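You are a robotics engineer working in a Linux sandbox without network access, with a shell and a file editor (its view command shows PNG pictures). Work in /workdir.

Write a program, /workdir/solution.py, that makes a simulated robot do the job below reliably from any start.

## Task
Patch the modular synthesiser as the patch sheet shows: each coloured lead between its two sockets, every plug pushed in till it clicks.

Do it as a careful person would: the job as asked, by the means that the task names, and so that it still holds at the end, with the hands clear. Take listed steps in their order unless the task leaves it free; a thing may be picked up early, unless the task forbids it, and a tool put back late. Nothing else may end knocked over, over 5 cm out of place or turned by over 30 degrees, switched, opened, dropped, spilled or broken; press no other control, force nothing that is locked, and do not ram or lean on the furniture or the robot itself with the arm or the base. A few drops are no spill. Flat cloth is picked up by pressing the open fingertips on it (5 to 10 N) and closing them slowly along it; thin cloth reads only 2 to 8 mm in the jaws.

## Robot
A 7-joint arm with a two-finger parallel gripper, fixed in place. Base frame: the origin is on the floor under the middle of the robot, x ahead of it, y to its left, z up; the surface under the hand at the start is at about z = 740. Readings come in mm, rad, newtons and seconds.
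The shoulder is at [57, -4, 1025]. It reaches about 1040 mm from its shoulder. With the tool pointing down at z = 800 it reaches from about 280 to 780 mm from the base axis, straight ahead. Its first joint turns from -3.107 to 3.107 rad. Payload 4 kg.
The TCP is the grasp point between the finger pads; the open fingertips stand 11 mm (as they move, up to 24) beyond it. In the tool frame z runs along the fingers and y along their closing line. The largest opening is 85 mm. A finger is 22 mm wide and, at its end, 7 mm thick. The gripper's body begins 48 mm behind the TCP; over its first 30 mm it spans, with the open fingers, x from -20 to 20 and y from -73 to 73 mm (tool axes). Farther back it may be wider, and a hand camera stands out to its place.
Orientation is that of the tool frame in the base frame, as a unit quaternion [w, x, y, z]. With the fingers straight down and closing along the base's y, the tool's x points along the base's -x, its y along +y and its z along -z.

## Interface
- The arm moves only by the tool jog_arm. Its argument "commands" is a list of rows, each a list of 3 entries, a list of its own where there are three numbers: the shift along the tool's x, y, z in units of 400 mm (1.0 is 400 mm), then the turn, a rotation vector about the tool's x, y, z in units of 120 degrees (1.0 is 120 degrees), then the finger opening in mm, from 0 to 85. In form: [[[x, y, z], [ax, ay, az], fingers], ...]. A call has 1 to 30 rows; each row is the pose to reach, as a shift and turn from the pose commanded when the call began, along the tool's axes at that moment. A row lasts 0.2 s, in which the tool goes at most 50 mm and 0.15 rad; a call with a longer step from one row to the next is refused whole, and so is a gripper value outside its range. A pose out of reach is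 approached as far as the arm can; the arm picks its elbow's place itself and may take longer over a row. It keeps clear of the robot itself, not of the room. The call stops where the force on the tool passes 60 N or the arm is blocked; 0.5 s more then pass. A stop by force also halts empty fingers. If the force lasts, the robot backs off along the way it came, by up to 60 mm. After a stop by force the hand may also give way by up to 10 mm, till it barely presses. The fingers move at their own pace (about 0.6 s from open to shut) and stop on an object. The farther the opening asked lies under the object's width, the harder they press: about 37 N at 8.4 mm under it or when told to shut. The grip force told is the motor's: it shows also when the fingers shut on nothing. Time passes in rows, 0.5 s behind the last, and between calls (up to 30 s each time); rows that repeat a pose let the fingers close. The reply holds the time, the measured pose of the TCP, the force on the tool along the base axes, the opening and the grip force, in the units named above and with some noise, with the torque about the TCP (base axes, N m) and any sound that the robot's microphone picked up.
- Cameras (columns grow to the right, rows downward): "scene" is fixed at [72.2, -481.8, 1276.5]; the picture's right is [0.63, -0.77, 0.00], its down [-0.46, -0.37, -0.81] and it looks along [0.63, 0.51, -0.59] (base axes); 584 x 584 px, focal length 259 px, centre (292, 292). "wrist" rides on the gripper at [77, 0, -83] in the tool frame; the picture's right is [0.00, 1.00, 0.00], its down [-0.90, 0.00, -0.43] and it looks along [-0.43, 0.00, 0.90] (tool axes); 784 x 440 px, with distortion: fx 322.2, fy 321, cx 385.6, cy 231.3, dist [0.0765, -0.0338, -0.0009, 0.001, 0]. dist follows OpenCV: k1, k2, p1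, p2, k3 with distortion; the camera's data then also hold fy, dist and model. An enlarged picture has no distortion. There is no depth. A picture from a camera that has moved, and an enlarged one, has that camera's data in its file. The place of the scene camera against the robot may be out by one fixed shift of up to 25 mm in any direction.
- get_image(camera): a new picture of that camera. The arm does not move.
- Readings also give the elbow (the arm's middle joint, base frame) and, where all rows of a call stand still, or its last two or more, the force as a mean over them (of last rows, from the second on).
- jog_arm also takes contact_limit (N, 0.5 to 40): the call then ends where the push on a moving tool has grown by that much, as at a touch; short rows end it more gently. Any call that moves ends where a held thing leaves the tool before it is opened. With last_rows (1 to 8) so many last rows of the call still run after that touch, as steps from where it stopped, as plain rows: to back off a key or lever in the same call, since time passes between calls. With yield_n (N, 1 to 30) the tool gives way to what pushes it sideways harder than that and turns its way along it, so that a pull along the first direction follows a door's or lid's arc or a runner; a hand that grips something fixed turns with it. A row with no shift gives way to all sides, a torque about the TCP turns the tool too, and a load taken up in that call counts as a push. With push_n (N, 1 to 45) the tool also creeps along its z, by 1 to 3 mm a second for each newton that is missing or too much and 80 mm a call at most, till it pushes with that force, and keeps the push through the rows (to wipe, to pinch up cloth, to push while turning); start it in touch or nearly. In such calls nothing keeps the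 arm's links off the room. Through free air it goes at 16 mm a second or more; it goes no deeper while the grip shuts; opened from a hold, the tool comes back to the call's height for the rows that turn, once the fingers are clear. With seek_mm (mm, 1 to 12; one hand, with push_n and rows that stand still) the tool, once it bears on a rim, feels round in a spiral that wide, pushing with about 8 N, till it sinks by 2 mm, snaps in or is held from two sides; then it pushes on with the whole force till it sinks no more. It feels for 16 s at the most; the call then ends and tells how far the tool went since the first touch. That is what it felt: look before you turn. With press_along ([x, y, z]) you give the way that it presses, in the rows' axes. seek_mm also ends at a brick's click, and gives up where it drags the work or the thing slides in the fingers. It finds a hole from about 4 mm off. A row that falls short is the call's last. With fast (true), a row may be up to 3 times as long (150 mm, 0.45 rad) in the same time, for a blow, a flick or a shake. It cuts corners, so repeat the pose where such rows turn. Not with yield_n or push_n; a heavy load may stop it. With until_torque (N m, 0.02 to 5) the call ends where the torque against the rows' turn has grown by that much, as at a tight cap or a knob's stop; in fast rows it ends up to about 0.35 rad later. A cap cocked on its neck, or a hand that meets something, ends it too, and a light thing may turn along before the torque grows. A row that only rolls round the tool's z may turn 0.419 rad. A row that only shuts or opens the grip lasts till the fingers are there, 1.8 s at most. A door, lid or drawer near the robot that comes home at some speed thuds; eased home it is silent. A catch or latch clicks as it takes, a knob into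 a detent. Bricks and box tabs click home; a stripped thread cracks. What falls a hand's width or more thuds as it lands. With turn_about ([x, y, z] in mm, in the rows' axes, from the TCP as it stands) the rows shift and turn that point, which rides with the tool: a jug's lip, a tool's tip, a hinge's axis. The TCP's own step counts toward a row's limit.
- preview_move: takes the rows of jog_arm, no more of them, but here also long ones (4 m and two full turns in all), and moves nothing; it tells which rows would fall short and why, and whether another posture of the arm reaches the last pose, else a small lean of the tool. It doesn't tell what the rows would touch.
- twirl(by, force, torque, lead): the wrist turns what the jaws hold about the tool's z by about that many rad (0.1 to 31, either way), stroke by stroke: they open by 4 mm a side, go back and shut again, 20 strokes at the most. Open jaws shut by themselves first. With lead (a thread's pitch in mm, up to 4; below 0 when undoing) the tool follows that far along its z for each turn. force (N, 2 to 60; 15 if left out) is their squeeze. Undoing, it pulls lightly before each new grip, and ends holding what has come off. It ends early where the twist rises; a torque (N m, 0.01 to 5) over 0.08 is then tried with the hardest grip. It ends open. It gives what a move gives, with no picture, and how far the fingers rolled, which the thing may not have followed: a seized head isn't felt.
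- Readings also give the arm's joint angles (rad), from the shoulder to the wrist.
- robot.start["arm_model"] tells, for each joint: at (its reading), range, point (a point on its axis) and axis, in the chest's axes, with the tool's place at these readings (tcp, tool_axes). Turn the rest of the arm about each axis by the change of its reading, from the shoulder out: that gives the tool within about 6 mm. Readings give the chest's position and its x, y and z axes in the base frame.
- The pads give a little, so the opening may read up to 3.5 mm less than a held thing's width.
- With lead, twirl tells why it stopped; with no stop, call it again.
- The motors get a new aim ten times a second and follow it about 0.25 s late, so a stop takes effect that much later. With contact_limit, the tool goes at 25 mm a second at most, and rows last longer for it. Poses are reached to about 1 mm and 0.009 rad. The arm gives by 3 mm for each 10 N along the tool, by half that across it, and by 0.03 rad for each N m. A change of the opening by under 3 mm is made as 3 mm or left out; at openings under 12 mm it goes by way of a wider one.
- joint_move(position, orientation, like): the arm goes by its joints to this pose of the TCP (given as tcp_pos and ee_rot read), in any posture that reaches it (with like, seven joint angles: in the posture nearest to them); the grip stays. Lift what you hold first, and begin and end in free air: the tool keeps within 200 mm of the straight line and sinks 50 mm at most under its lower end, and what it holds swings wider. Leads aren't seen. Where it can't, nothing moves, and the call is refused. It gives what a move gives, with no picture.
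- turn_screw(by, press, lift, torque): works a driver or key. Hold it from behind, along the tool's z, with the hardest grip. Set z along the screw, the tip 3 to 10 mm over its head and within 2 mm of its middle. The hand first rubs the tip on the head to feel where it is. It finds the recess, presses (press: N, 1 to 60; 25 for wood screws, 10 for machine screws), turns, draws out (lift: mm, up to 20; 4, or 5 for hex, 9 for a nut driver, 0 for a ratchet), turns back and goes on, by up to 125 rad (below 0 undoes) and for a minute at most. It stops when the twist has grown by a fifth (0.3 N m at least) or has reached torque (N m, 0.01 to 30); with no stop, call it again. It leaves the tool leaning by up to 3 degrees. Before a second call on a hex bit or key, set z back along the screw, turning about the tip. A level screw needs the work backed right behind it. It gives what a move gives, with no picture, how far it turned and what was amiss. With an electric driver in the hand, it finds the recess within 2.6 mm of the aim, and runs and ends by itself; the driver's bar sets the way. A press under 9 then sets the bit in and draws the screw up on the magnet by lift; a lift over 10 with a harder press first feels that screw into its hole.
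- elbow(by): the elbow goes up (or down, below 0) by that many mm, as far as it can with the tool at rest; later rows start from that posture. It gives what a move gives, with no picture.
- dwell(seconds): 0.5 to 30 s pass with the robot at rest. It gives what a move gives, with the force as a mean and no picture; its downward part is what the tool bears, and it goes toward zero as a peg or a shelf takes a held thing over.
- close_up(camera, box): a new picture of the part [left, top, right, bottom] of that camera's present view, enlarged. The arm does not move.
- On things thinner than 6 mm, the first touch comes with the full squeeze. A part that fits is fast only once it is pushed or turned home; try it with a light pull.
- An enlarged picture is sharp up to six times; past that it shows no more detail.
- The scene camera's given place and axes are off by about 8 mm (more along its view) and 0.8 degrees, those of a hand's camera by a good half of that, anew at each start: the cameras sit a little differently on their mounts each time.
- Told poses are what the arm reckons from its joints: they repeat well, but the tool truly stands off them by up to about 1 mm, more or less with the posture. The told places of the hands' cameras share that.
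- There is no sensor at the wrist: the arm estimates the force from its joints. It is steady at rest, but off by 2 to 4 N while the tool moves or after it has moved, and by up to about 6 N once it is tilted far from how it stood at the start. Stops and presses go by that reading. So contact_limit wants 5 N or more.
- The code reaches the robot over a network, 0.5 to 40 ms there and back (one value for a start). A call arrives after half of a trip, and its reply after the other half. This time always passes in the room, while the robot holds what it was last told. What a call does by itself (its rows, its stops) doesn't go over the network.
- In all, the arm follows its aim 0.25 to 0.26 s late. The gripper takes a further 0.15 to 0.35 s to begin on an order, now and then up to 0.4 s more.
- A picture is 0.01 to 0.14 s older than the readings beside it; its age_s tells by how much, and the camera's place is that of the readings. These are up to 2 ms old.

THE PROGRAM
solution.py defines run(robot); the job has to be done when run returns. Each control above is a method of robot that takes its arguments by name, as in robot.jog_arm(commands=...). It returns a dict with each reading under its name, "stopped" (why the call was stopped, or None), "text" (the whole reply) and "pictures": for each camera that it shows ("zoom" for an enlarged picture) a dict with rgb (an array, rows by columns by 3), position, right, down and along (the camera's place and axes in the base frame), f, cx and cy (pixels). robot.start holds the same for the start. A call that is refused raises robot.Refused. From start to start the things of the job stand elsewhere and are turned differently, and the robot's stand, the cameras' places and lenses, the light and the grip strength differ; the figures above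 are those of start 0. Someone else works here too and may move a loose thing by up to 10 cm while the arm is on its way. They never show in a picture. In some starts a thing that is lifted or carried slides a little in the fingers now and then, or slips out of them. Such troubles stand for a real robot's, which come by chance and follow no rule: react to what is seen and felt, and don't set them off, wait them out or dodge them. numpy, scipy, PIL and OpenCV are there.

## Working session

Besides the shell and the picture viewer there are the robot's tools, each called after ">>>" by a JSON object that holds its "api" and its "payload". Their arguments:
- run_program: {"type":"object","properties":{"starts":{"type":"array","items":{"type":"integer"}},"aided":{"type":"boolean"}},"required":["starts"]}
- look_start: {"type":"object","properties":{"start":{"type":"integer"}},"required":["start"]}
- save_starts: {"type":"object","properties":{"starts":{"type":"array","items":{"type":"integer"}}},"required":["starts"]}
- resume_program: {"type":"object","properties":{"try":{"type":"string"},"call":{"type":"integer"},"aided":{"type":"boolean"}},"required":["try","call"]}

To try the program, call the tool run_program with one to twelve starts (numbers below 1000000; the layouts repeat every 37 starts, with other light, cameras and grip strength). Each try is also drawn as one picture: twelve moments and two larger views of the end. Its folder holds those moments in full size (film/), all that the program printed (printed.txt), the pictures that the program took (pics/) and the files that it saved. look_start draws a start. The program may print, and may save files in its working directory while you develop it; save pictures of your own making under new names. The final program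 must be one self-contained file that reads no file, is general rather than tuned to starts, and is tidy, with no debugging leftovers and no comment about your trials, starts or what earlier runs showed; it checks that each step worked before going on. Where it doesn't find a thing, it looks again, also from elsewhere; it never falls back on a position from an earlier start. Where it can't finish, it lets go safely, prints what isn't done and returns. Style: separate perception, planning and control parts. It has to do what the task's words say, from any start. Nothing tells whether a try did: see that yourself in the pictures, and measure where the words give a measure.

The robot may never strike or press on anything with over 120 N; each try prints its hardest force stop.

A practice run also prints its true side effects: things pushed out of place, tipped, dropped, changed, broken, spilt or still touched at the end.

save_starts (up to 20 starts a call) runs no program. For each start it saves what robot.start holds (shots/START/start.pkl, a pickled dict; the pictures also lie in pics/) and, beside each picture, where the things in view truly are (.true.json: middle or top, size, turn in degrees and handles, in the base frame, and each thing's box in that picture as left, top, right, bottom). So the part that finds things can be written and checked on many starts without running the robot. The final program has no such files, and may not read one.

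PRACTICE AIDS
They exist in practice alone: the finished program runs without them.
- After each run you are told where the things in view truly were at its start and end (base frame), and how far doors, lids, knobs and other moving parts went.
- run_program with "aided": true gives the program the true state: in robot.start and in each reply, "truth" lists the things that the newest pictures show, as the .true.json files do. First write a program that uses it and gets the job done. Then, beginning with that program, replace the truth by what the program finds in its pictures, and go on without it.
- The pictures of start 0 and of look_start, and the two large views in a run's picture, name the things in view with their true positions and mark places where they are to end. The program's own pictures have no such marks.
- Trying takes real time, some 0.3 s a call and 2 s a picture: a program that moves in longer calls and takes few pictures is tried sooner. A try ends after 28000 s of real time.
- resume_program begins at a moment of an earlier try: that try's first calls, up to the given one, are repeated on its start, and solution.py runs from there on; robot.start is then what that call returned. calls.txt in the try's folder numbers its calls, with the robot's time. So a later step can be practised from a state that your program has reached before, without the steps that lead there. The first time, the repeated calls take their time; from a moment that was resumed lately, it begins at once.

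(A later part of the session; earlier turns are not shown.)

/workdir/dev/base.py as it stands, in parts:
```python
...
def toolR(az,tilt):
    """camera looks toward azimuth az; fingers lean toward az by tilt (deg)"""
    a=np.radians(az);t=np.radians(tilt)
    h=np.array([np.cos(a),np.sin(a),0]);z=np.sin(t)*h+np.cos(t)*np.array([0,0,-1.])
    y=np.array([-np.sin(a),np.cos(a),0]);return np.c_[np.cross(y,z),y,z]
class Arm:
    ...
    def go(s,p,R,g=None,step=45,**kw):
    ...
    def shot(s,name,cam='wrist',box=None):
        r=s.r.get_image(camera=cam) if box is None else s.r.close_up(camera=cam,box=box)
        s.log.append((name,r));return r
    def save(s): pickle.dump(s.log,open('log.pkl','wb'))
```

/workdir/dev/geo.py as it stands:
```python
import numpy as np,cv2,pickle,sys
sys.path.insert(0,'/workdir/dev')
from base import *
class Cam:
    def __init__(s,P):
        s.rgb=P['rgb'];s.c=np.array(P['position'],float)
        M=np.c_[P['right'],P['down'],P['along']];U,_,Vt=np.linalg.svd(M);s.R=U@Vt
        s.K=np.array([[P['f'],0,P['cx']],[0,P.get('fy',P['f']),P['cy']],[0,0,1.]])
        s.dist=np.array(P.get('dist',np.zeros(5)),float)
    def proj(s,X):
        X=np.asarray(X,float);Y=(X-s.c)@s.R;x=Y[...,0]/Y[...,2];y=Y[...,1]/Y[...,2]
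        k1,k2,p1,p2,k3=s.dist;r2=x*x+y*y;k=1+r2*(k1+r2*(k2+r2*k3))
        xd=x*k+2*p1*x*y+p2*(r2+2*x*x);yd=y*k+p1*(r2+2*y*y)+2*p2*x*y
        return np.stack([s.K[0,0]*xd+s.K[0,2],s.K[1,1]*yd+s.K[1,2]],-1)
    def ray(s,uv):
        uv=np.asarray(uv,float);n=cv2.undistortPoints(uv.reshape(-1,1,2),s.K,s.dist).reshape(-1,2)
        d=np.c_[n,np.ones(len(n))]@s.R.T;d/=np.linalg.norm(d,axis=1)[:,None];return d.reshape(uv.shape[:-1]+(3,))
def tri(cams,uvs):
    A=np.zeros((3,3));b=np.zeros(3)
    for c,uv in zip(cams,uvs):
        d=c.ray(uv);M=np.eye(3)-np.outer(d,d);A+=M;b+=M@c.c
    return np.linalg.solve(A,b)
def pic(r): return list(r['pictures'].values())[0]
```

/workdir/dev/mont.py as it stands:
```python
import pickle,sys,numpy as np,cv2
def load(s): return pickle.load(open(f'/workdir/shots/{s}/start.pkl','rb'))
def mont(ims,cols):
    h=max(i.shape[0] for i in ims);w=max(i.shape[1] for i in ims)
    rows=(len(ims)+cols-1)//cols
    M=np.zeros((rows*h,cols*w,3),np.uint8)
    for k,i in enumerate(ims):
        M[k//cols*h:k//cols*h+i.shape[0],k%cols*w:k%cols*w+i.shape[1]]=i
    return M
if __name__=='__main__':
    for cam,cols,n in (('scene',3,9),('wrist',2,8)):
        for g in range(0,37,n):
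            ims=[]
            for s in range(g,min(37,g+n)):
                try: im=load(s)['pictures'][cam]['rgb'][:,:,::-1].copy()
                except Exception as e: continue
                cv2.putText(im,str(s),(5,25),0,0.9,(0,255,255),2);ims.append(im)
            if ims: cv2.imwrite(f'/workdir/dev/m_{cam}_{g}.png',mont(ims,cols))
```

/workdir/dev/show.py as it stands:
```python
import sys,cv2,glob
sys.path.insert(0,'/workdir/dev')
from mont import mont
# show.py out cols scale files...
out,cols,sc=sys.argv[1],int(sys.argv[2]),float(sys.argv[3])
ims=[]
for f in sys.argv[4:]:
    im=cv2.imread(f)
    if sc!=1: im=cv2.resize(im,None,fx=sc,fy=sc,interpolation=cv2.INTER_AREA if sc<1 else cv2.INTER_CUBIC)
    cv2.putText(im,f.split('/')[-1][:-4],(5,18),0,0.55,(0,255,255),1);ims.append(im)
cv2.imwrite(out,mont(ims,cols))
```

View /workdir/dev/o.png

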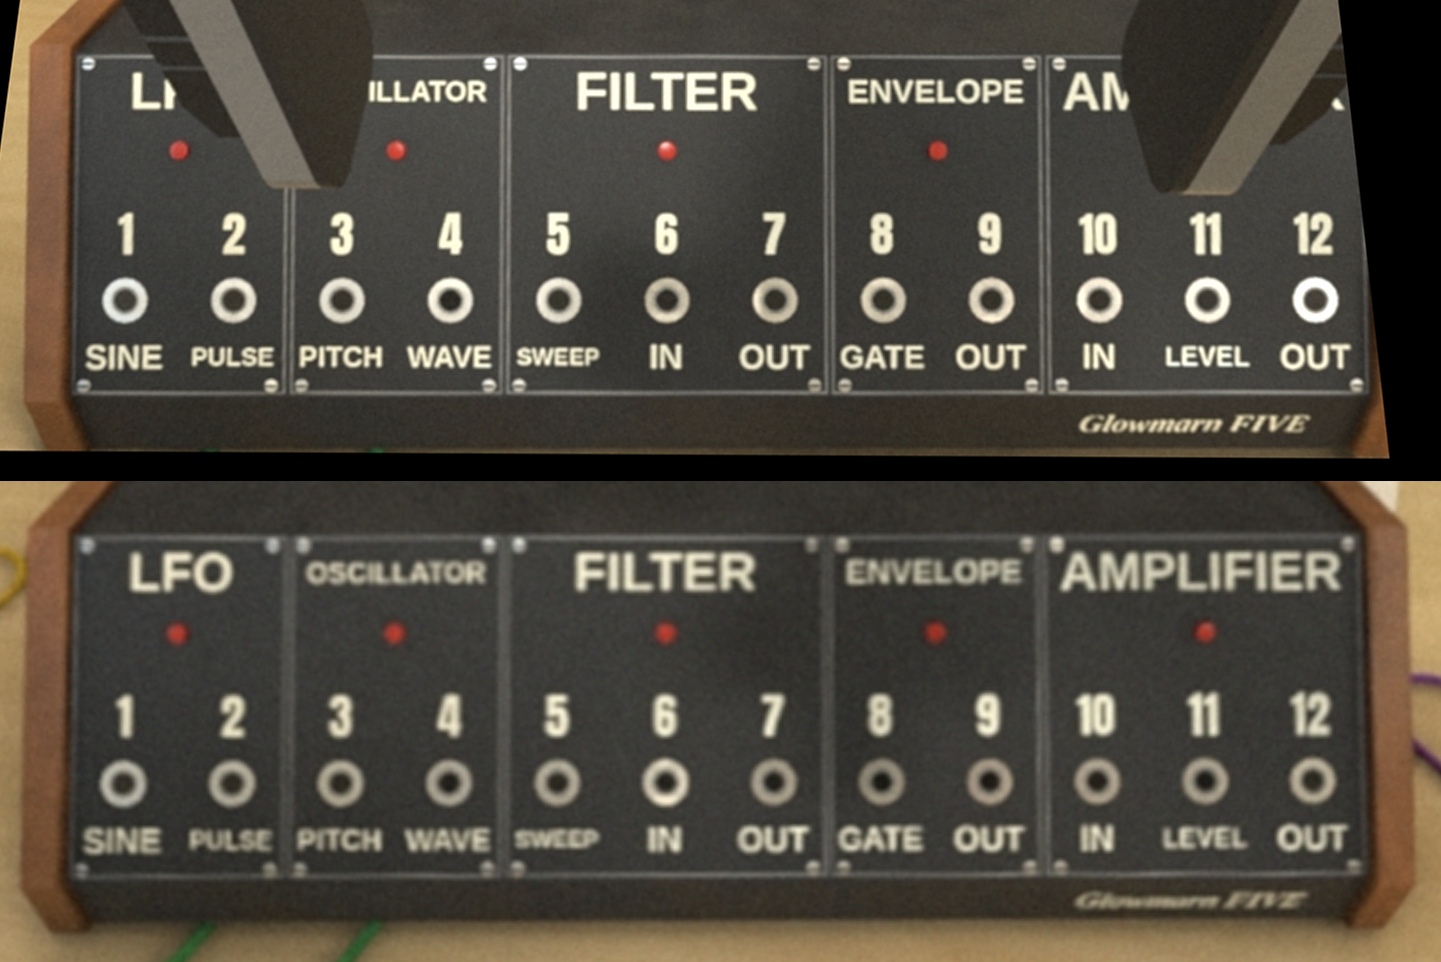

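```bash
cd /workdir/dev; cat >> geo.py <<'E'
import copy
from scipy.optimize import least_squares
def fix(c,d):
    c=copy.copy(c);c.c=c.c+c.R@d[:3];c.R=c.R@Rot.from_rotvec(d[3:6]).as_matrix();return c
def frame(x):
    R=Rot.from_euler('z',x[3]).as_matrix()@Rot.from_euler('x',x[4]).as_matrix();return x[:3],R
def rect(c,o,R,a,b,ppm):
    A,B=np.meshgrid(np.arange(a[0],a[1]+1e-6,1/ppm),np.arange(b[1],b[0]-1e-6,-1/ppm))
    uv=c.proj(o+A[...,None]*R[:,0]+B[...,None]*R[:,1]).astype(np.float32)
    return cv2.remap(c.rgb,uv[...,0],uv[...,1],cv2.INTER_CUBIC),uv
E
cat > t.py <<'E'
from geo import *
L=dict(pickle.load(open('../runs/004_start0/log.pkl','rb')))
C={k:Cam(pic(r)) for k,r in L.items()}
x=np.load('cal0.npy')
ppm=6
yy,xx=np.mgrid[-9*ppm:9*ppm+1,-9*ppm:9*ppm+1]/ppm;rr=np.hypot(xx,yy)
T=cv2.GaussianBlur(((rr>3.6)&(rr<7.4)).astype(np.float32),(0,0),3)
TL=cv2.GaussianBlur((rr<2.8).astype(np.float32),(0,0),3)[24:-24,24:-24]
TS=cv2.GaussianBlur((rr<2.2).astype(np.float32),(0,0),3)[36:-36,36:-36]
pts=[((i-5.5)*36,0,0) for i in range(12)]+[(l*36,50,1) for l in [-5,-3,-0.5,2,4.5]]
ed=[-216,-144,-72,36,108,216]
for a,b in zip(ed,ed[1:]): pts+=[(a+5,79,2),(b-5,79,2),(a+5,-28.3,3),(b-5,-28.3,3)]
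keys=['a','az','sheet']+['v%d'%k for k in range(7)]+['z%d'%k for k in range(6)]
o,R=frame(x);obs=[]
for k in keys:
    c=fix(C[k],x[6:])
    for i,(a,b,kind) in enumerate(pts):
        W=15 if kind<2 else 6
        im,uv=rect(c,o,R,(a-W,a+W),(b-W,b+W),ppm)
        if uv.min()<0 or uv[...,0].max()>783 or uv[...,1].max()>439: continue
        f=im.astype(np.float32);g=f.mean(2) if kind!=1 else f[...,0]-f[...,1]
        t=[T,TL,TS,TS][kind]
        m=cv2.matchTemplate(g,t,cv2.TM_CCOEFF_NORMED);_,s,_,(px,py)=cv2.minMaxLoc(m)
        if s<0.8 or min(px,py)<1 or max(px,py)>m.shape[0]-2: continue
        dx=(m[py,px-1]-m[py,px+1])/(2*(m[py,px-1]-2*m[py,px]+m[py,px+1]));dy=(m[py-1,px]-m[py+1,px])/(2*(m[py-1,px]-2*m[py,px]+m[py+1,px]))
        h=t.shape[0]//2
        X=o+(a-W+(px+dx+h)/ppm)*R[:,0]+(b+W-(py+dy+h)/ppm)*R[:,1]
        obs.append((k,i,c.proj(X),s))
pose=sorted({tuple(C[k].c) for k in keys});pi={k:pose.index(tuple(C[k].c)) for k in keys}
P=np.array(pts,float)
def res(z):
    o,R=frame(z);out=[]
    Q=P.copy();Q[:,0]*=z[5]/36;kd=P[:,2].astype(int)
    Q[:,1]=np.array([0,z[12],z[13],z[14]])[kd];Q[:,2]=np.array([z[15],z[16],0,0])[kd]
    X=o+Q@R.T
    for k in keys:
        c=fix(fix(C[k],z[6:12]),z[17+6*pi[k]:23+6*pi[k]])
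        m=[ob for ob in obs if ob[0]==k]
        out.append(((c.proj(X[[ob[1] for ob in m]])-[ob[2] for ob in m])*322/c.K[0,0]).ravel()/0.1)
    out.append((z[17:].reshape(-1,6)/[.5,.5,.5,.001,.001,.001]).ravel())
    return np.concatenate(out)
r=least_squares(res,np.r_[x,50,79,-28,0,0,np.zeros(6*len(pose))],loss='soft_l1',x_scale='jac');z=r.x
sd=np.sqrt(np.diag(np.linalg.inv(r.jac.T@r.jac)))
print(len(obs),z[:3].round(2),np.degrees(z[3:5]).round(2),z[5].round(3),z[6:9].round(2),np.degrees(z[9:12]).round(2),z[12:17].round(2),np.std(r.fun))
print(sd[:17].round(3));np.set_printoptions(suppress=True)
print((z[17:].reshape(-1,6)*[1,1,1,1000,1000,1000]).round(2))
pickle.dump((z,pi),open('cal0.pkl','wb'))
E
python3 t.py
```

```text
346 [659.35  27.39 797.39] [-80.72  55.11] 36.065 [ 4.5   0.46 -4.28] [0.42 0.27 0.09] [ 49.82  79.2  -28.14  -0.58   0.94] 1.6197361931709413
[0.544 0.713 0.93  0.001 0.002 0.051 0.918 0.877 0.92  0.002 0.001 0.001
 0.074 0.114 0.044 0.03  0.049]
[[ 0.33  0.03 -0.01  0.14  0.28  0.18]
 [ 0.13  0.03 -0.07 -0.01  0.64  0.11]
 [ 0.57  0.15  0.13  0.28  0.74  0.15]
 [-0.13 -0.07 -0.25  0.37 -0.46  0.06]
 [-0.45 -0.24  0.12  0.21 -0.35 -0.06]
 [-0.28 -0.31 -0.09 -0.47 -1.14  0.74]
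 [-0.66 -0.05  0.06  0.06 -0.46  0.29]
 [ 0.06 -0.26  0.02  0.28  0.08 -0.03]
 [ 0.14  0.19 -0.09  1.64  0.23 -1.79]
 [ 0.13  0.1  -0.37  0.28 -1.36  0.4 ]
 [-0.05  0.24  0.34 -0.24 -0.01  0.41]
 [ 0.11  0.2   0.13 -0.59 -0.66  0.73]
 [-0.19  0.12 -0.18 -0.28  0.93 -1.35]
 [ 0.13 -0.2   0.23 -3.53  2.13 -2.9 ]]
```

```bash
cd /workdir/dev; cat > t.py <<'E'
from geo import *
L=dict(pickle.load(open('../runs/004_start0/log.pkl','rb')))
z,pi=pickle.load(open('cal0.pkl','rb'))
C={k:fix(Cam(pic(r)),z[6:12]) for k,r in L.items()}
ims=[]
for k,o,yaw in (('az',[523,48,747.3],-10),('v0',[523,48,747.3],-10),('v1',[523,48,747.3],-10),('v5',[523,48,747.3],-10),('v0',[506,183,747.3],-107)):
    R=Rot.from_euler('z',yaw+90,degrees=True).as_matrix()
    im=rect(C[k],np.array(o),R,(-50,70),(-12,12),10)[0].copy()
    for a in range(0,1201,50): cv2.line(im,(a,0),(a,20 if a%100==0 else 10),(0,0,0),1)
    ims.append(im)
cv2.imwrite('o.png',np.vstack(ims)[:,:,::-1])
print(L['v0']['truth'][:3])
E
python3 t.py
```

```text
[{'name': 'red synthesiser lead', 'centre': [598.0, -284.0, 743.0], 'corners': [[524.0, -256.0, 747.0], [606.0, -335.0, 742.0], [662.0, -283.0, 742.0], [551.0, -220.0, 747.0]], 'top_z': 747.0}, {'name': 'red synthesiser plug', 'centre': [524.0, -198.0, 747.0], 'size': [15.0, 15.0, 74.0], 'yaw': -127.0, 'tilt': 90, 'foot_top_z': [740.0, 755.0]}, {'name': 'red synthesiser plug', 'centre': [496.0, -235.0, 747.0], 'size': [15.0, 15.0, 74.0], 'yaw': -127.0, 'tilt': 90, 'foot_top_z': [740.0, 755.0]}]
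```

View /workdir/dev/o.png

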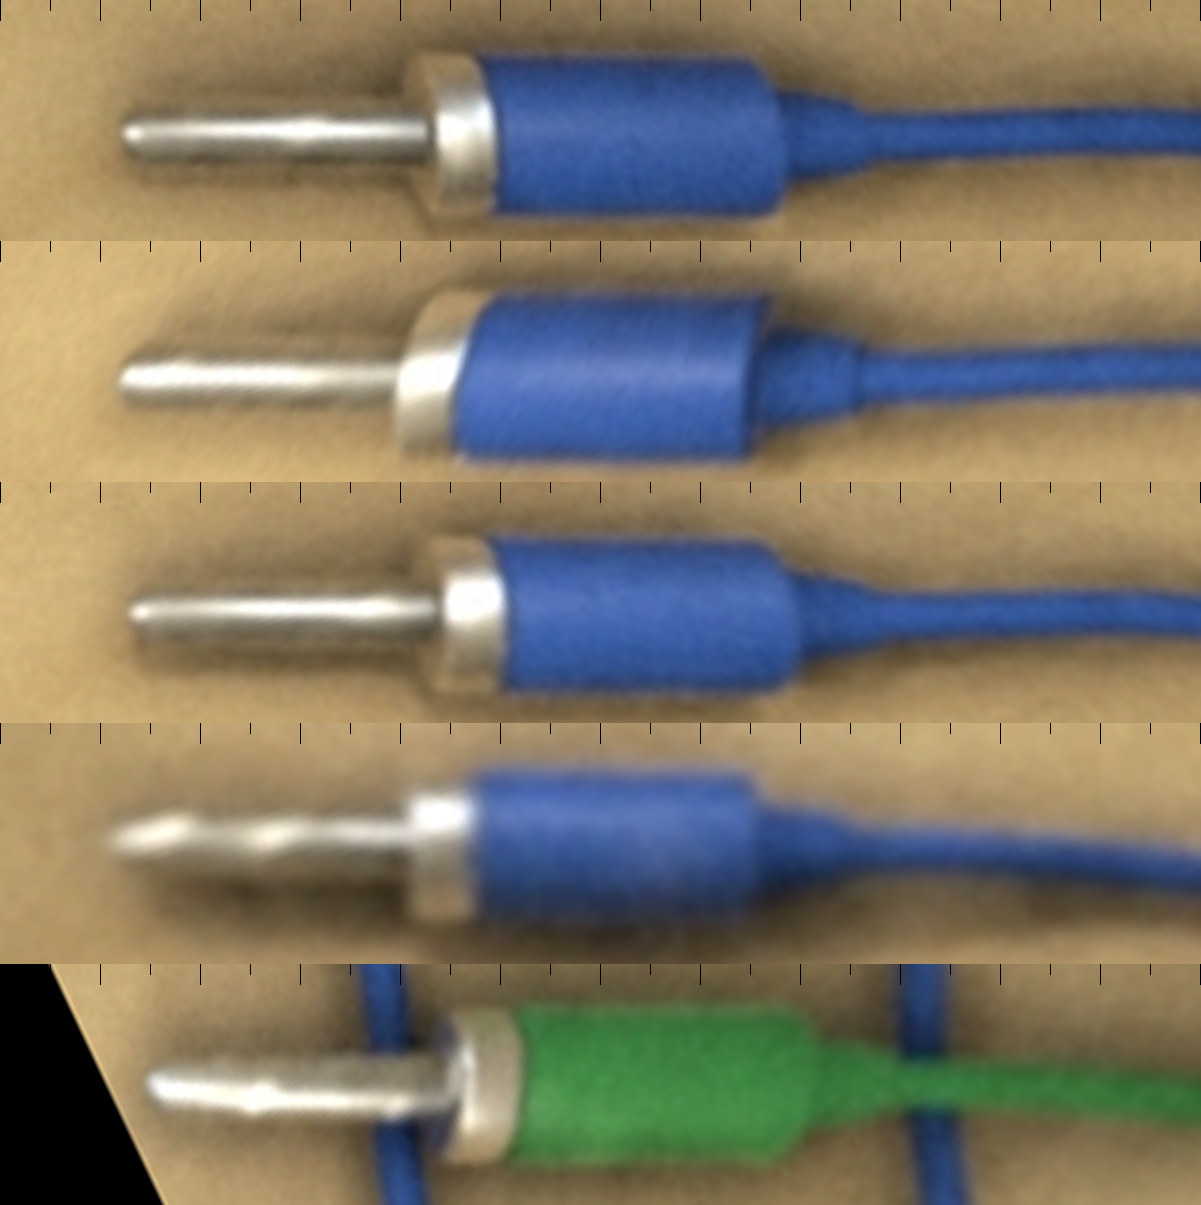

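```bash
cd /workdir/dev; cat > t.py <<'E'
from geo import *
LL=pickle.load(open('../runs/004_start0/log.pkl','rb'));L=dict(LL)
def tool(k):
    c=Cam(pic(L['w%d'%k]));Rc=np.c_[[0,1,0],[-0.9019,0,-0.432],[-0.432,0,0.9019]];R=c.R@Rc.T
    return c.c-R@[77,0,-83],R
ims=[]
for k,ax in ((1,0),(3,1)):
    p,R=tool(k);c=Cam(pic(L['sz%d'%k]));print(p,R.T@(c.c-p))
    B=np.c_[R[:,ax],-R[:,2],R[:,1-ax]]
    im=rect(c,p,B,(-110,110),(-40,220),4)[0].copy()
    for a in range(-100,101,20): cv2.line(im,((a+110)*4,0),((a+110)*4,1040),(0,255,0) if a==0 else (0,160,255),1);cv2.putText(im,str(a),((a+110)*4+2,12),0,.4,(255,255,255),1)
    for b in range(-40,221,20): cv2.line(im,(0,(220-b)*4),(880,(220-b)*4),(0,255,0) if b==0 else (0,160,255),1);cv2.putText(im,str(-b),(2,(220-b)*4-2),0,.4,(255,255,255),1)
    ims.append(im)
cv2.imwrite('o.png',(255*(np.hstack(ims)[:,:,::-1]/255)**0.7).astype(np.uint8))
E
python3 t.py
```

```text
[ 329.98820151 -230.32075231 1080.70993411] [  36.67115086 -360.71504843 -191.23808307]
[ 329.79644237 -229.6118266  1080.84873332] [-359.84053506   -4.68847034 -196.81218519]
```

View /workdir/dev/o.png

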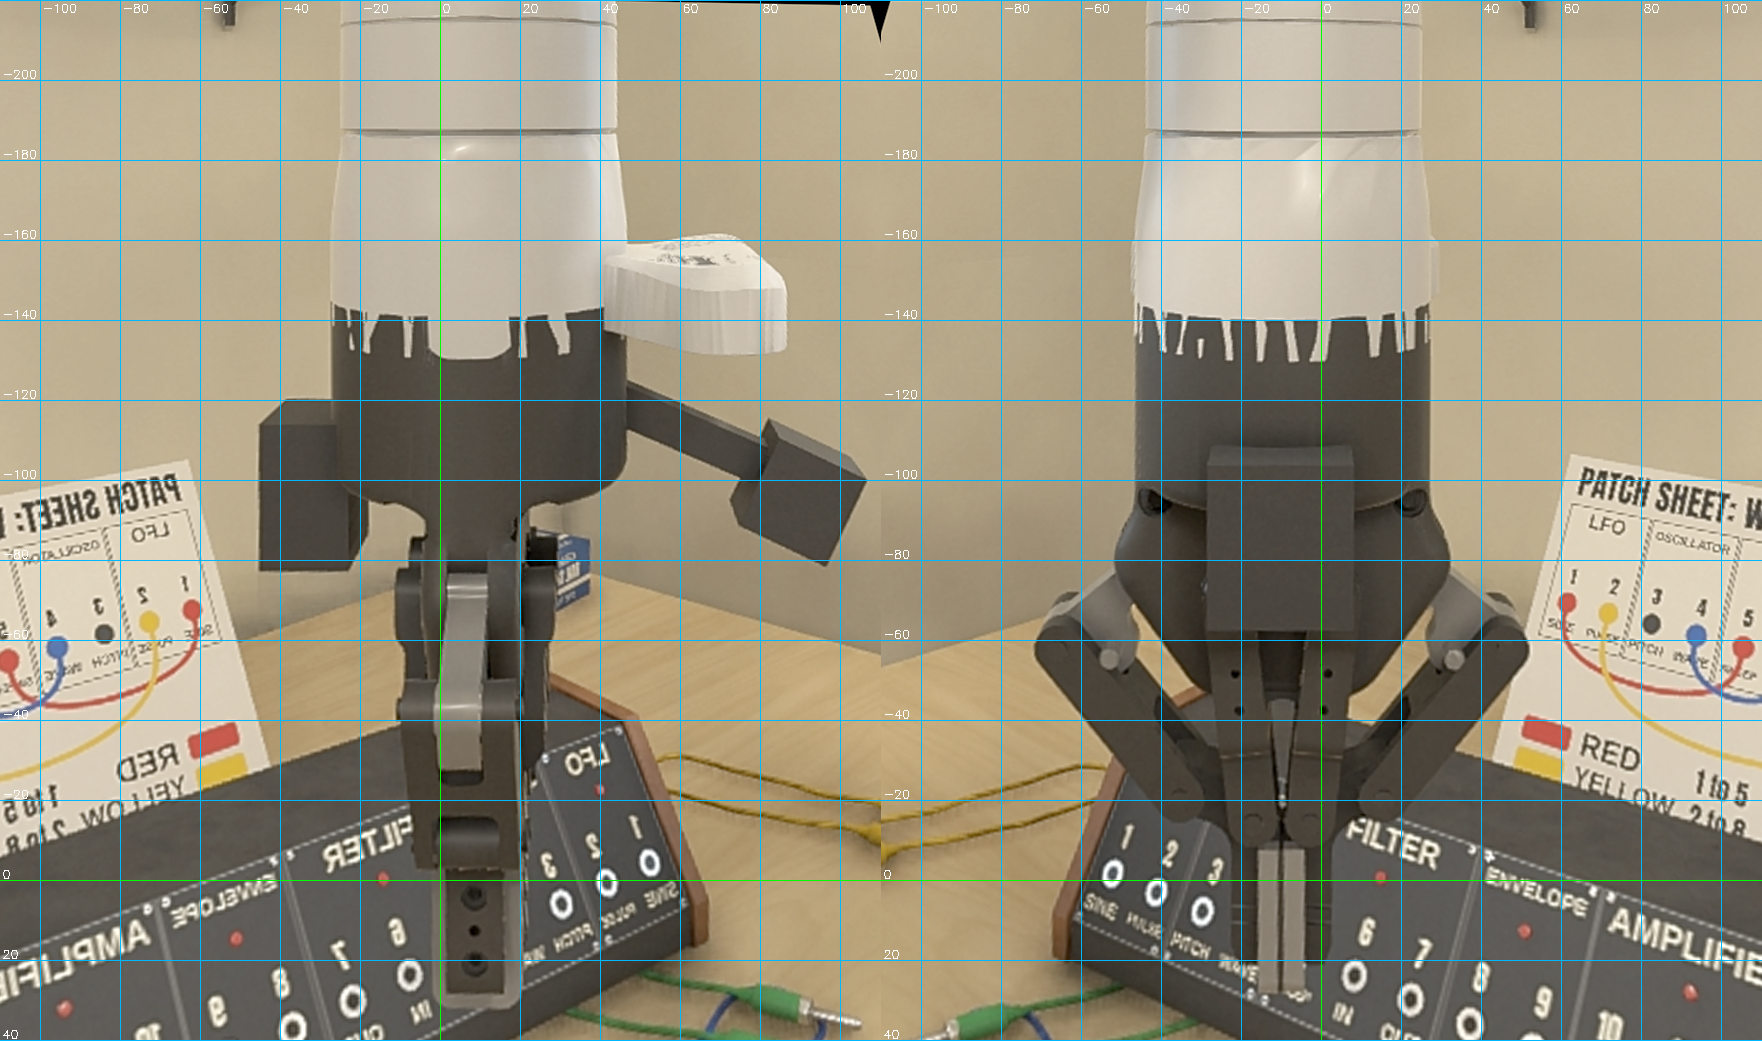

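```bash
cd /workdir; cat > dev/ex2.py <<'E'
Z=np.array([0,0,1.])
def hv(a): return np.array([np.cos(np.radians(a)),np.sin(np.radians(a)),0])
def brief(tag,r):
    t=r['text'].split('\n');print(tag,' | '.join(l for l in t if not l.startswith(('chest','elbow','joints allow','ee_rot'))))
def scene_zoom(A,name,p,h=60):
    P=A.r.start['pictures']['scene'];d=np.array(p)-P['position'];x=P['cx']+P['f']*(d@P['right'])/(d@P['along']);y=P['cy']+P['f']*(d@P['down'])/(d@P['along'])
    return A.shot(name,cam='scene',box=[int(x-h),int(y-h),int(x+h),int(y+h)])
def run(robot):
    A=Arm(robot)
    o=np.array([659.35,27.39,797.0]);az=9.28;u=hv(az-90);v=hv(az);d=v*np.cos(np.radians(35))-Z*np.sin(np.radians(35))
    truth=robot.start['truth'];th=22
    for n,sock in enumerate((6,4)):
        pl=[t for t in truth if t['name']=='blue synthesiser plug' and t['centre'][2]<770];print([t for t in truth if 'blue' in t['name']])
        t=pl[-1];ya=t['yaw']-90;ya=(ya+265)%360-265;a=hv(ya);G=np.array(t['centre'])-13*a;G[2]=747.3
        R=toolR(ya,th);zg=(741+23.5*np.cos(np.radians(th))+11*np.sin(np.radians(th))-747.3)/np.cos(np.radians(th))
        P=G-R[:,2]*zg
        A.go(P+Z*130,toolR(ya/2,0),g=30)
        brief('above',A.go(P+Z*80,R,g=30));A.shot('above')
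        brief('pre',A.go(P+Z*12,R,g=30));brief('pre',A.go(P+Z*12,R,g=30));A.shot('pre')
        brief('down',A.go(P,R,contact_limit=8))
        brief('shut',A.go(A.p,A.R,g=0));A.shot('shut')
        brief('lift',A.go(P+Z*70,R,step=20));A.shot('lift')
        scene_zoom(A,'s',A.p)
        S=o+u*(sock-6.5)*36;R2=toolR(az,th-35)
        T=lambda gap:S-d*(gap+30+20)-R2[:,2]*zg
        brief('mid',A.go((A.p+T(25))/2+Z*20,toolR((ya+az)/2,0),step=20))
        brief('front',A.go(T(25),R2,step=20));A.shot('front')
        A.go(T(6),R2);brief('front',A.go(T(6),R2));A.shot('front2');A.shot('front2z',box=[280,270,500,394]);scene_zoom(A,'s',A.p)
        dt=list(A.R.T@d)
        brief('in',A.go(T(-8),R2,contact_limit=8))
        A.shot('in')
        A.last=robot.jog_arm(commands=[[[0,0,0],[0,0,0],0]]*10,push_n=25,seek_mm=4,press_along=dt);brief('seek',A.last);print('depth',(A.p-T(0))@d,A.R.T@(A.p-T(-30)))
        A.shot('in2');scene_zoom(A,'s',A.p)
        brief('open',A.go(A.p,A.R,g=24))
        brief('back',A.go(A.p-A.R[:,2]*60,A.R))
        A.go(o-v*150+Z*200,toolR(az,0),g=85);truth=A.shot('after')['truth'];scene_zoom(A,'s',o-v*50,90)
    print([t for t in truth if 'blue' in t['name']])
    A.save()
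E
cat dev/base.py dev/ex2.py > solution.py
```

```text
(no output)
```

>>> {"api": "run_program", "payload": {"starts": [0], "aided": true}}

```text
start 0: the program ran to its end; ended at 69 s after 60 calls; force stops 0; side effects: none; picture: runs/005_start0/film.png
truly, at the start (base frame, mm): red synthesiser lead middle [598.0, -284.0, 743.0]; red synthesiser plug middle [524.0, -198.0, 747.0], turned -127.0 degrees; red synthesiser plug middle [496.0, -235.0, 747.0], turned -127.0 degrees; yellow synthesiser lead middle [696.0, 436.0, 743.0]; yellow synthesiser plug middle [569.0, 484.0, 747.0], turned -101.0 degrees; yellow synthesiser plug middle [561.0, 439.0, 747.0], turned -101.0 degrees; blue synthesiser lead middle [522.0, 169.0, 743.0]; blue synthesiser plug middle [478.0, 57.0, 747.0], turned -10.0 degrees; blue synthesiser plug middle [523.0, 48.0, 747.0], turned -10.0 degrees; green synthesiser lead middle [626.0, 171.0, 743.0]; green synthesiser plug middle [519.0, 227.0, 747.0], turned -106.0 degrees; green synthesiser plug middle [506.0, 183.0, 747.0], turned -107.0 degrees; purple synthesiser lead middle [736.0, -297.0, 743.0]; purple synthesiser plug middle [623.0, -338.0, 747.0], turned -59.0 degrees; purple synthesiser plug middle [646.0, -378.0, 747.0], turned -59.0 degrees; modular synthesiser middle [720.0, 38.0, 804.0], turned -81.0 degrees
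truly, at the end (base frame, mm): red synthesiser lead middle [598.0, -284.0, 743.0]; red synthesiser plug middle [524.0, -198.0, 747.0], turned -127.0 degrees; red synthesiser plug middle [496.0, -235.0, 747.0], turned -127.0 degrees; yellow synthesiser lead middle [696.0, 436.0, 743.0]; yellow synthesiser plug middle [569.0, 484.0, 747.0], turned -101.0 degrees; yellow synthesiser plug middle [561.0, 439.0, 747.0], turned -101.0 degrees; blue synthesiser lead middle [508.0, 83.0, 762.0]; blue synthesiser plug middle [398.0, 81.0, 643.0], turned -86.0 degrees; blue synthesiser plug middle [651.0, 46.0, 800.0], turned 101.0 degrees; green synthesiser lead middle [603.0, 143.0, 744.0]; green synthesiser plug middle [492.0, 99.0, 747.0], turned -61.0 degrees; green synthesiser plug middle [501.0, 87.0, 748.0], turned -64.0 degrees; purple synthesiser lead middle [736.0, -297.0, 743.0]; purple synthesiser plug middle [623.0, -338.0, 747.0], turned -59.0 degrees; purple synthesiser plug middle [646.0, -378.0, 747.0], turned -59.0 degrees; modular synthesiser middle [720.0, 38.0, 804.0], turned -81.0 degrees
0.2, -0.3, -1.5] | mean force: [0.21, -0.31, -1.57] | moment: [0.03, 0.35, 0.0] | width: 0.0 | finger_force: 29.6 | joint angles: [0.047, 0.833, -0.222, 1.723, 0.126, 0.984, -0.25]
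lift t: 36.2 | tcp_pos: [418.2, 82.8, 837.5] | ft_force: [0.8, -0.1, 0.1] | moment: [0.13, 0.39, -0.04] | width: 0.0 | finger_force: 29.5 | joint angles: [0.033, 0.7, -0.239, 1.691, 0.096, 1.145, -0.237]
mid t: 39.3 | tcp_pos: [504.2, 94.5, 868.9] | ft_force: [0.9, 0.0, -2.8] | moment: [0.0, 0.26, -0.14] | width: 0.0 | finger_force: 29.6 | joint angles: [-0.225, 0.651, -0.677, 1.73, 0.497, 0.939, 1.033]
front t: 42.2 | tcp_pos: [588.6, 106.8, 859.9] | ft_force: [1.0, -0.8, -2.4] | moment: [-0.01, 0.33, -0.09] | width: 0.0 | finger_force: 29.8 | joint angles: [-0.194, 1.082, -0.986, 1.103, 0.742, 1.543, 2.646]
front t: 43.6 | tcp_pos: [604.3, 109.8, 849.8] | ft_force: [0.3, -1.0, -1.0] | moment: [0.06, 0.22, 0.08] | width: 0.0 | finger_force: 30.0 | joint angles: [-0.166, 1.124, -0.986, 1.033, 0.773, 1.564, 2.656]
in t: 44.7 | tcp_pos: [615.4, 110.8, 841.2] | ft_force: [0.4, 0.1, 0.2] | moment: [-0.14, 0.26, 0.1] | width: 0.0 | finger_force: 29.6 | joint angles: [-0.145, 1.152, -0.976, 0.979, 0.78, 1.574, 2.679]
seek t: 64.5 | tcp_pos: [642.0, 114.7, 824.4] | ft_force: [-6.7, 1.7, 5.1] | mean force: [-5.83, 0.76, 3.92] | moment: [-0.14, 0.39, 0.0] | width: 0.0 | finger_force: 29.4 | joint angles: [-0.086, 1.223, -0.942, 0.813, 0.787, 1.62, 2.759] | the tool went since the first touch: [1.0, -0.8, 1.2]
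depth 39.71377079211308 [-9.43332407 -1.06472348  2.54841286]
open t: 66.0 | tcp_pos: [641.7, 114.8, 824.1] | ft_force: [0.1, -0.3, -1.4] | mean force: [0.37, -0.18, -0.91] | moment: [-0.1, 0.2, -0.03] | width: 24.1 | finger_force: 0.0 | joint angles: [-0.086, 1.223, -0.942, 0.812, 0.787, 1.621, 2.759]
back t: 66.9 | tcp_pos: [657.5, 114.6, 881.9] | ft_force: [0.7, -0.3, -0.7] | moment: [0.12, 0.14, 0.04] | width: 24.1 | finger_force: 0.0 | joint angles: [-0.033, 1.187, -0.935, 0.639, 0.771, 1.758, 2.831]
[{'name': 'blue synthesiser lead', 'centre': [508.0, 83.0, 762.0], 'corners': [[403.0, 82.0, 678.0], [623.0, 41.0, 821.0], [623.0, 41.0, 821.0], [403.0, 82.0, 678.0]], 'top_z': 830.0}, {'name': 'blue synthesiser plug', 'centre': [398.0, 81.0, 643.0], 'size': [15.0, 15.0, 74.0], 'yaw': -86.0, 'tilt': 9, 'foot_top_z': [605.0, 681.0]}, {'name': 'blue synthesiser plug', 'centre': [651.0, 46.0, 800.0], 'size': [15.0, 15.0, 74.0], 'yaw': 101.0, 'tilt': 55, 'foot_top_z': [773.0, 828.0]}]
```

```bash
cd /workdir; head -17 runs/005_start0/printed.txt | cut -c1-420; P=runs/005_start0/pics; ls $P | grep png | head -16 | tr '\n' ' '; python3 dev/show.py dev/o.png 3 0.8 $(ls $P/*.png | sed -n 3,16p)
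```

```text
[{'name': 'blue synthesiser lead', 'centre': [522.0, 169.0, 743.0], 'corners': [[484.0, 91.0, 747.0], [530.0, 83.0, 747.0], [553.0, 233.0, 742.0], [511.0, 235.0, 742.0]], 'top_z': 747.0}, {'name': 'blue synthesiser plug', 'centre': [478.0, 57.0, 747.0], 'size': [15.0, 15.0, 74.0], 'yaw': -10.0, 'tilt': 90, 'foot_top_z': [740.0, 755.0]}, {'name': 'blue synthesiser plug', 'centre': [523.0, 48.0, 747.0], 'size': [15.0, 
above t: 3.9 | tcp_pos: [527.3, 69.0, 848.0] | ft_force: [-0.6, -0.2, -1.6] | moment: [0.13, -0.01, 0.29] | width: 29.7 | finger_force: 0.1 | joint angles: [0.103, 0.784, -0.436, 1.531, 0.658, 1.22, 0.599]
pre t: 4.9 | tcp_pos: [527.5, 68.4, 778.8] | ft_force: [0.7, -0.7, 0.6] | moment: [0.03, 0.16, -0.02] | width: 29.7 | finger_force: 0.0 | joint angles: [0.129, 0.892, -0.387, 1.574, 0.716, 1.082, 0.518]
pre t: 5.6 | tcp_pos: [526.3, 69.1, 778.7] | ft_force: [0.5, -1.0, -0.6] | moment: [0.08, 0.02, -0.02] | width: 29.7 | finger_force: 0.2 | joint angles: [0.129, 0.89, -0.387, 1.578, 0.716, 1.079, 0.517]
down t: 6.6 | tcp_pos: [526.6, 68.2, 767.0] | ft_force: [0.6, -1.1, -0.9] | moment: [0.21, 0.09, 0.12] | width: 29.7 | finger_force: 0.1 | joint angles: [0.126, 0.911, -0.384, 1.578, 0.721, 1.059, 0.515]
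shut t: 7.7 | tcp_pos: [526.6, 68.2, 767.1] | ft_force: [0.6, -1.1, -0.7] | mean force: [0.56, -1.08, -0.81] | moment: [0.2, 0.1, 0.12] | width: 14.9 | finger_force: 36.9 | joint angles: [0.126, 0.911, -0.384, 1.578, 0.721, 1.059, 0.515]
lift t: 9.0 | tcp_pos: [526.3, 68.5, 837.4] | ft_force: [-0.7, -1.1, -2.9] | moment: [0.14, -0.03, -0.06] | width: 14.9 | finger_force: 36.9 | joint angles: [0.113, 0.798, -0.417, 1.539, 0.658, 1.196, 0.592]
mid t: 11.2 | tcp_pos: [563.4, 52.3, 869.4] | ft_force: [-0.4, 0.0, -2.0] | moment: [-0.2, -0.04, -0.12] | width: 14.9 | finger_force: 36.7 | joint angles: [-0.375, 0.806, -0.845, 1.543, 0.656, 1.086, 1.719]
front t: 13.3 | tcp_pos: [600.2, 36.9, 860.0] | ft_force: [0.6, -1.2, -0.5] | moment: [0.07, 0.35, -0.11] | width: 14.9 | finger_force: 36.6 | joint angles: [-0.298, 1.086, -0.979, 1.087, 0.768, 1.566, 2.761]
front t: 14.8 | tcp_pos: [615.6, 38.7, 849.5] | ft_force: [0.4, -0.5, -2.3] | moment: [-0.01, 0.27, -0.08] | width: 14.9 | finger_force: 36.6 | joint angles: [-0.272, 1.121, -0.965, 1.023, 0.778, 1.571, 2.786]
in t: 15.9 | tcp_pos: [626.9, 41.2, 841.2] | ft_force: [-1.2, 0.7, -2.7] | moment: [0.12, 0.38, -0.01] | width: 14.9 | finger_force: 36.4 | joint angles: [-0.251, 1.147, -0.955, 0.972, 0.785, 1.576, 2.801]
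seek t: 21.1 | tcp_pos: [646.8, 44.9, 828.1] | ft_force: [-0.1, 0.3, -1.0] | mean force: [-7.74, -0.66, 3.17] | moment: [-0.05, 0.45, 0.02] | width: 14.9 | finger_force: 36.5 | joint angles: [-0.159, 1.232, -0.911, 0.757, 0.794, 1.689, 2.869] | the tool went since the first touch: [15.3, 3.1, -10.4] | heard: snap | stopped in row 10: it sank and bears again, or is held from two sides; the commanded pose is now the me
depth 32.25171224092461 [-2.23812032  1.33575936  0.35273158]
open t: 22.2 | tcp_pos: [646.8, 44.9, 828.2] | ft_force: [1.2, -0.2, -0.7] | mean force: [0.84, -0.05, -0.8] | moment: [-0.07, 0.4, -0.01] | width: 23.8 | finger_force: 0.0 | joint angles: [-0.159, 1.232, -0.911, 0.757, 0.794, 1.689, 2.869]
back t: 23.1 | tcp_pos: [663.5, 48.2, 885.6] | ft_force: [0.6, -0.3, -1.6] | moment: [-0.14, 0.29, -0.08] | width: 23.8 | finger_force: 0.0 | joint angles: [-0.079, 1.216, -0.894, 0.522, 0.785, 1.859, 2.965]
[{'name': 'blue synthesiser lead', 'centre': [508.0, 83.0, 762.0], 'corners': [[403.0, 82.0, 678.0], [623.0, 41.0, 821.0], [623.0, 41.0, 821.0], [403.0, 82.0, 678.0]], 'top_z': 830.0}, {'name': 'blue synthesiser plug', 'centre': [398.0, 81.0, 643.0], 'size': [15.0, 15.0, 74.0], 'yaw': -86.0, 'tilt': 9, 'foot_top_z': [605.0, 681.0]}, {'name': 'blue synthesiser plug', 'centre': [651.0, 46.0, 801.0], 'size': [15.0, 15.0
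above t: 30.8 | tcp_pos: [418.1, 83.0, 846.5] | ft_force: [1.4, -0.2, -1.0] | moment: [-0.13, 0.37, 0.05] | width: 29.7 | finger_force: 0.1 | joint angles: [0.026, 0.686, -0.251, 1.682, 0.098, 1.171, -0.243]
000_scene.png 000_wrist.png 003_wrist.png 007_wrist.png 010_wrist.png 012_wrist.png 013_zoom.png 017_wrist.png 020_wrist.png 021_zoom.png 022_zoom.png 024_wrist.png 027_wrist.png 028_zoom.png 032_wrist.png 033_zoom.png 
```

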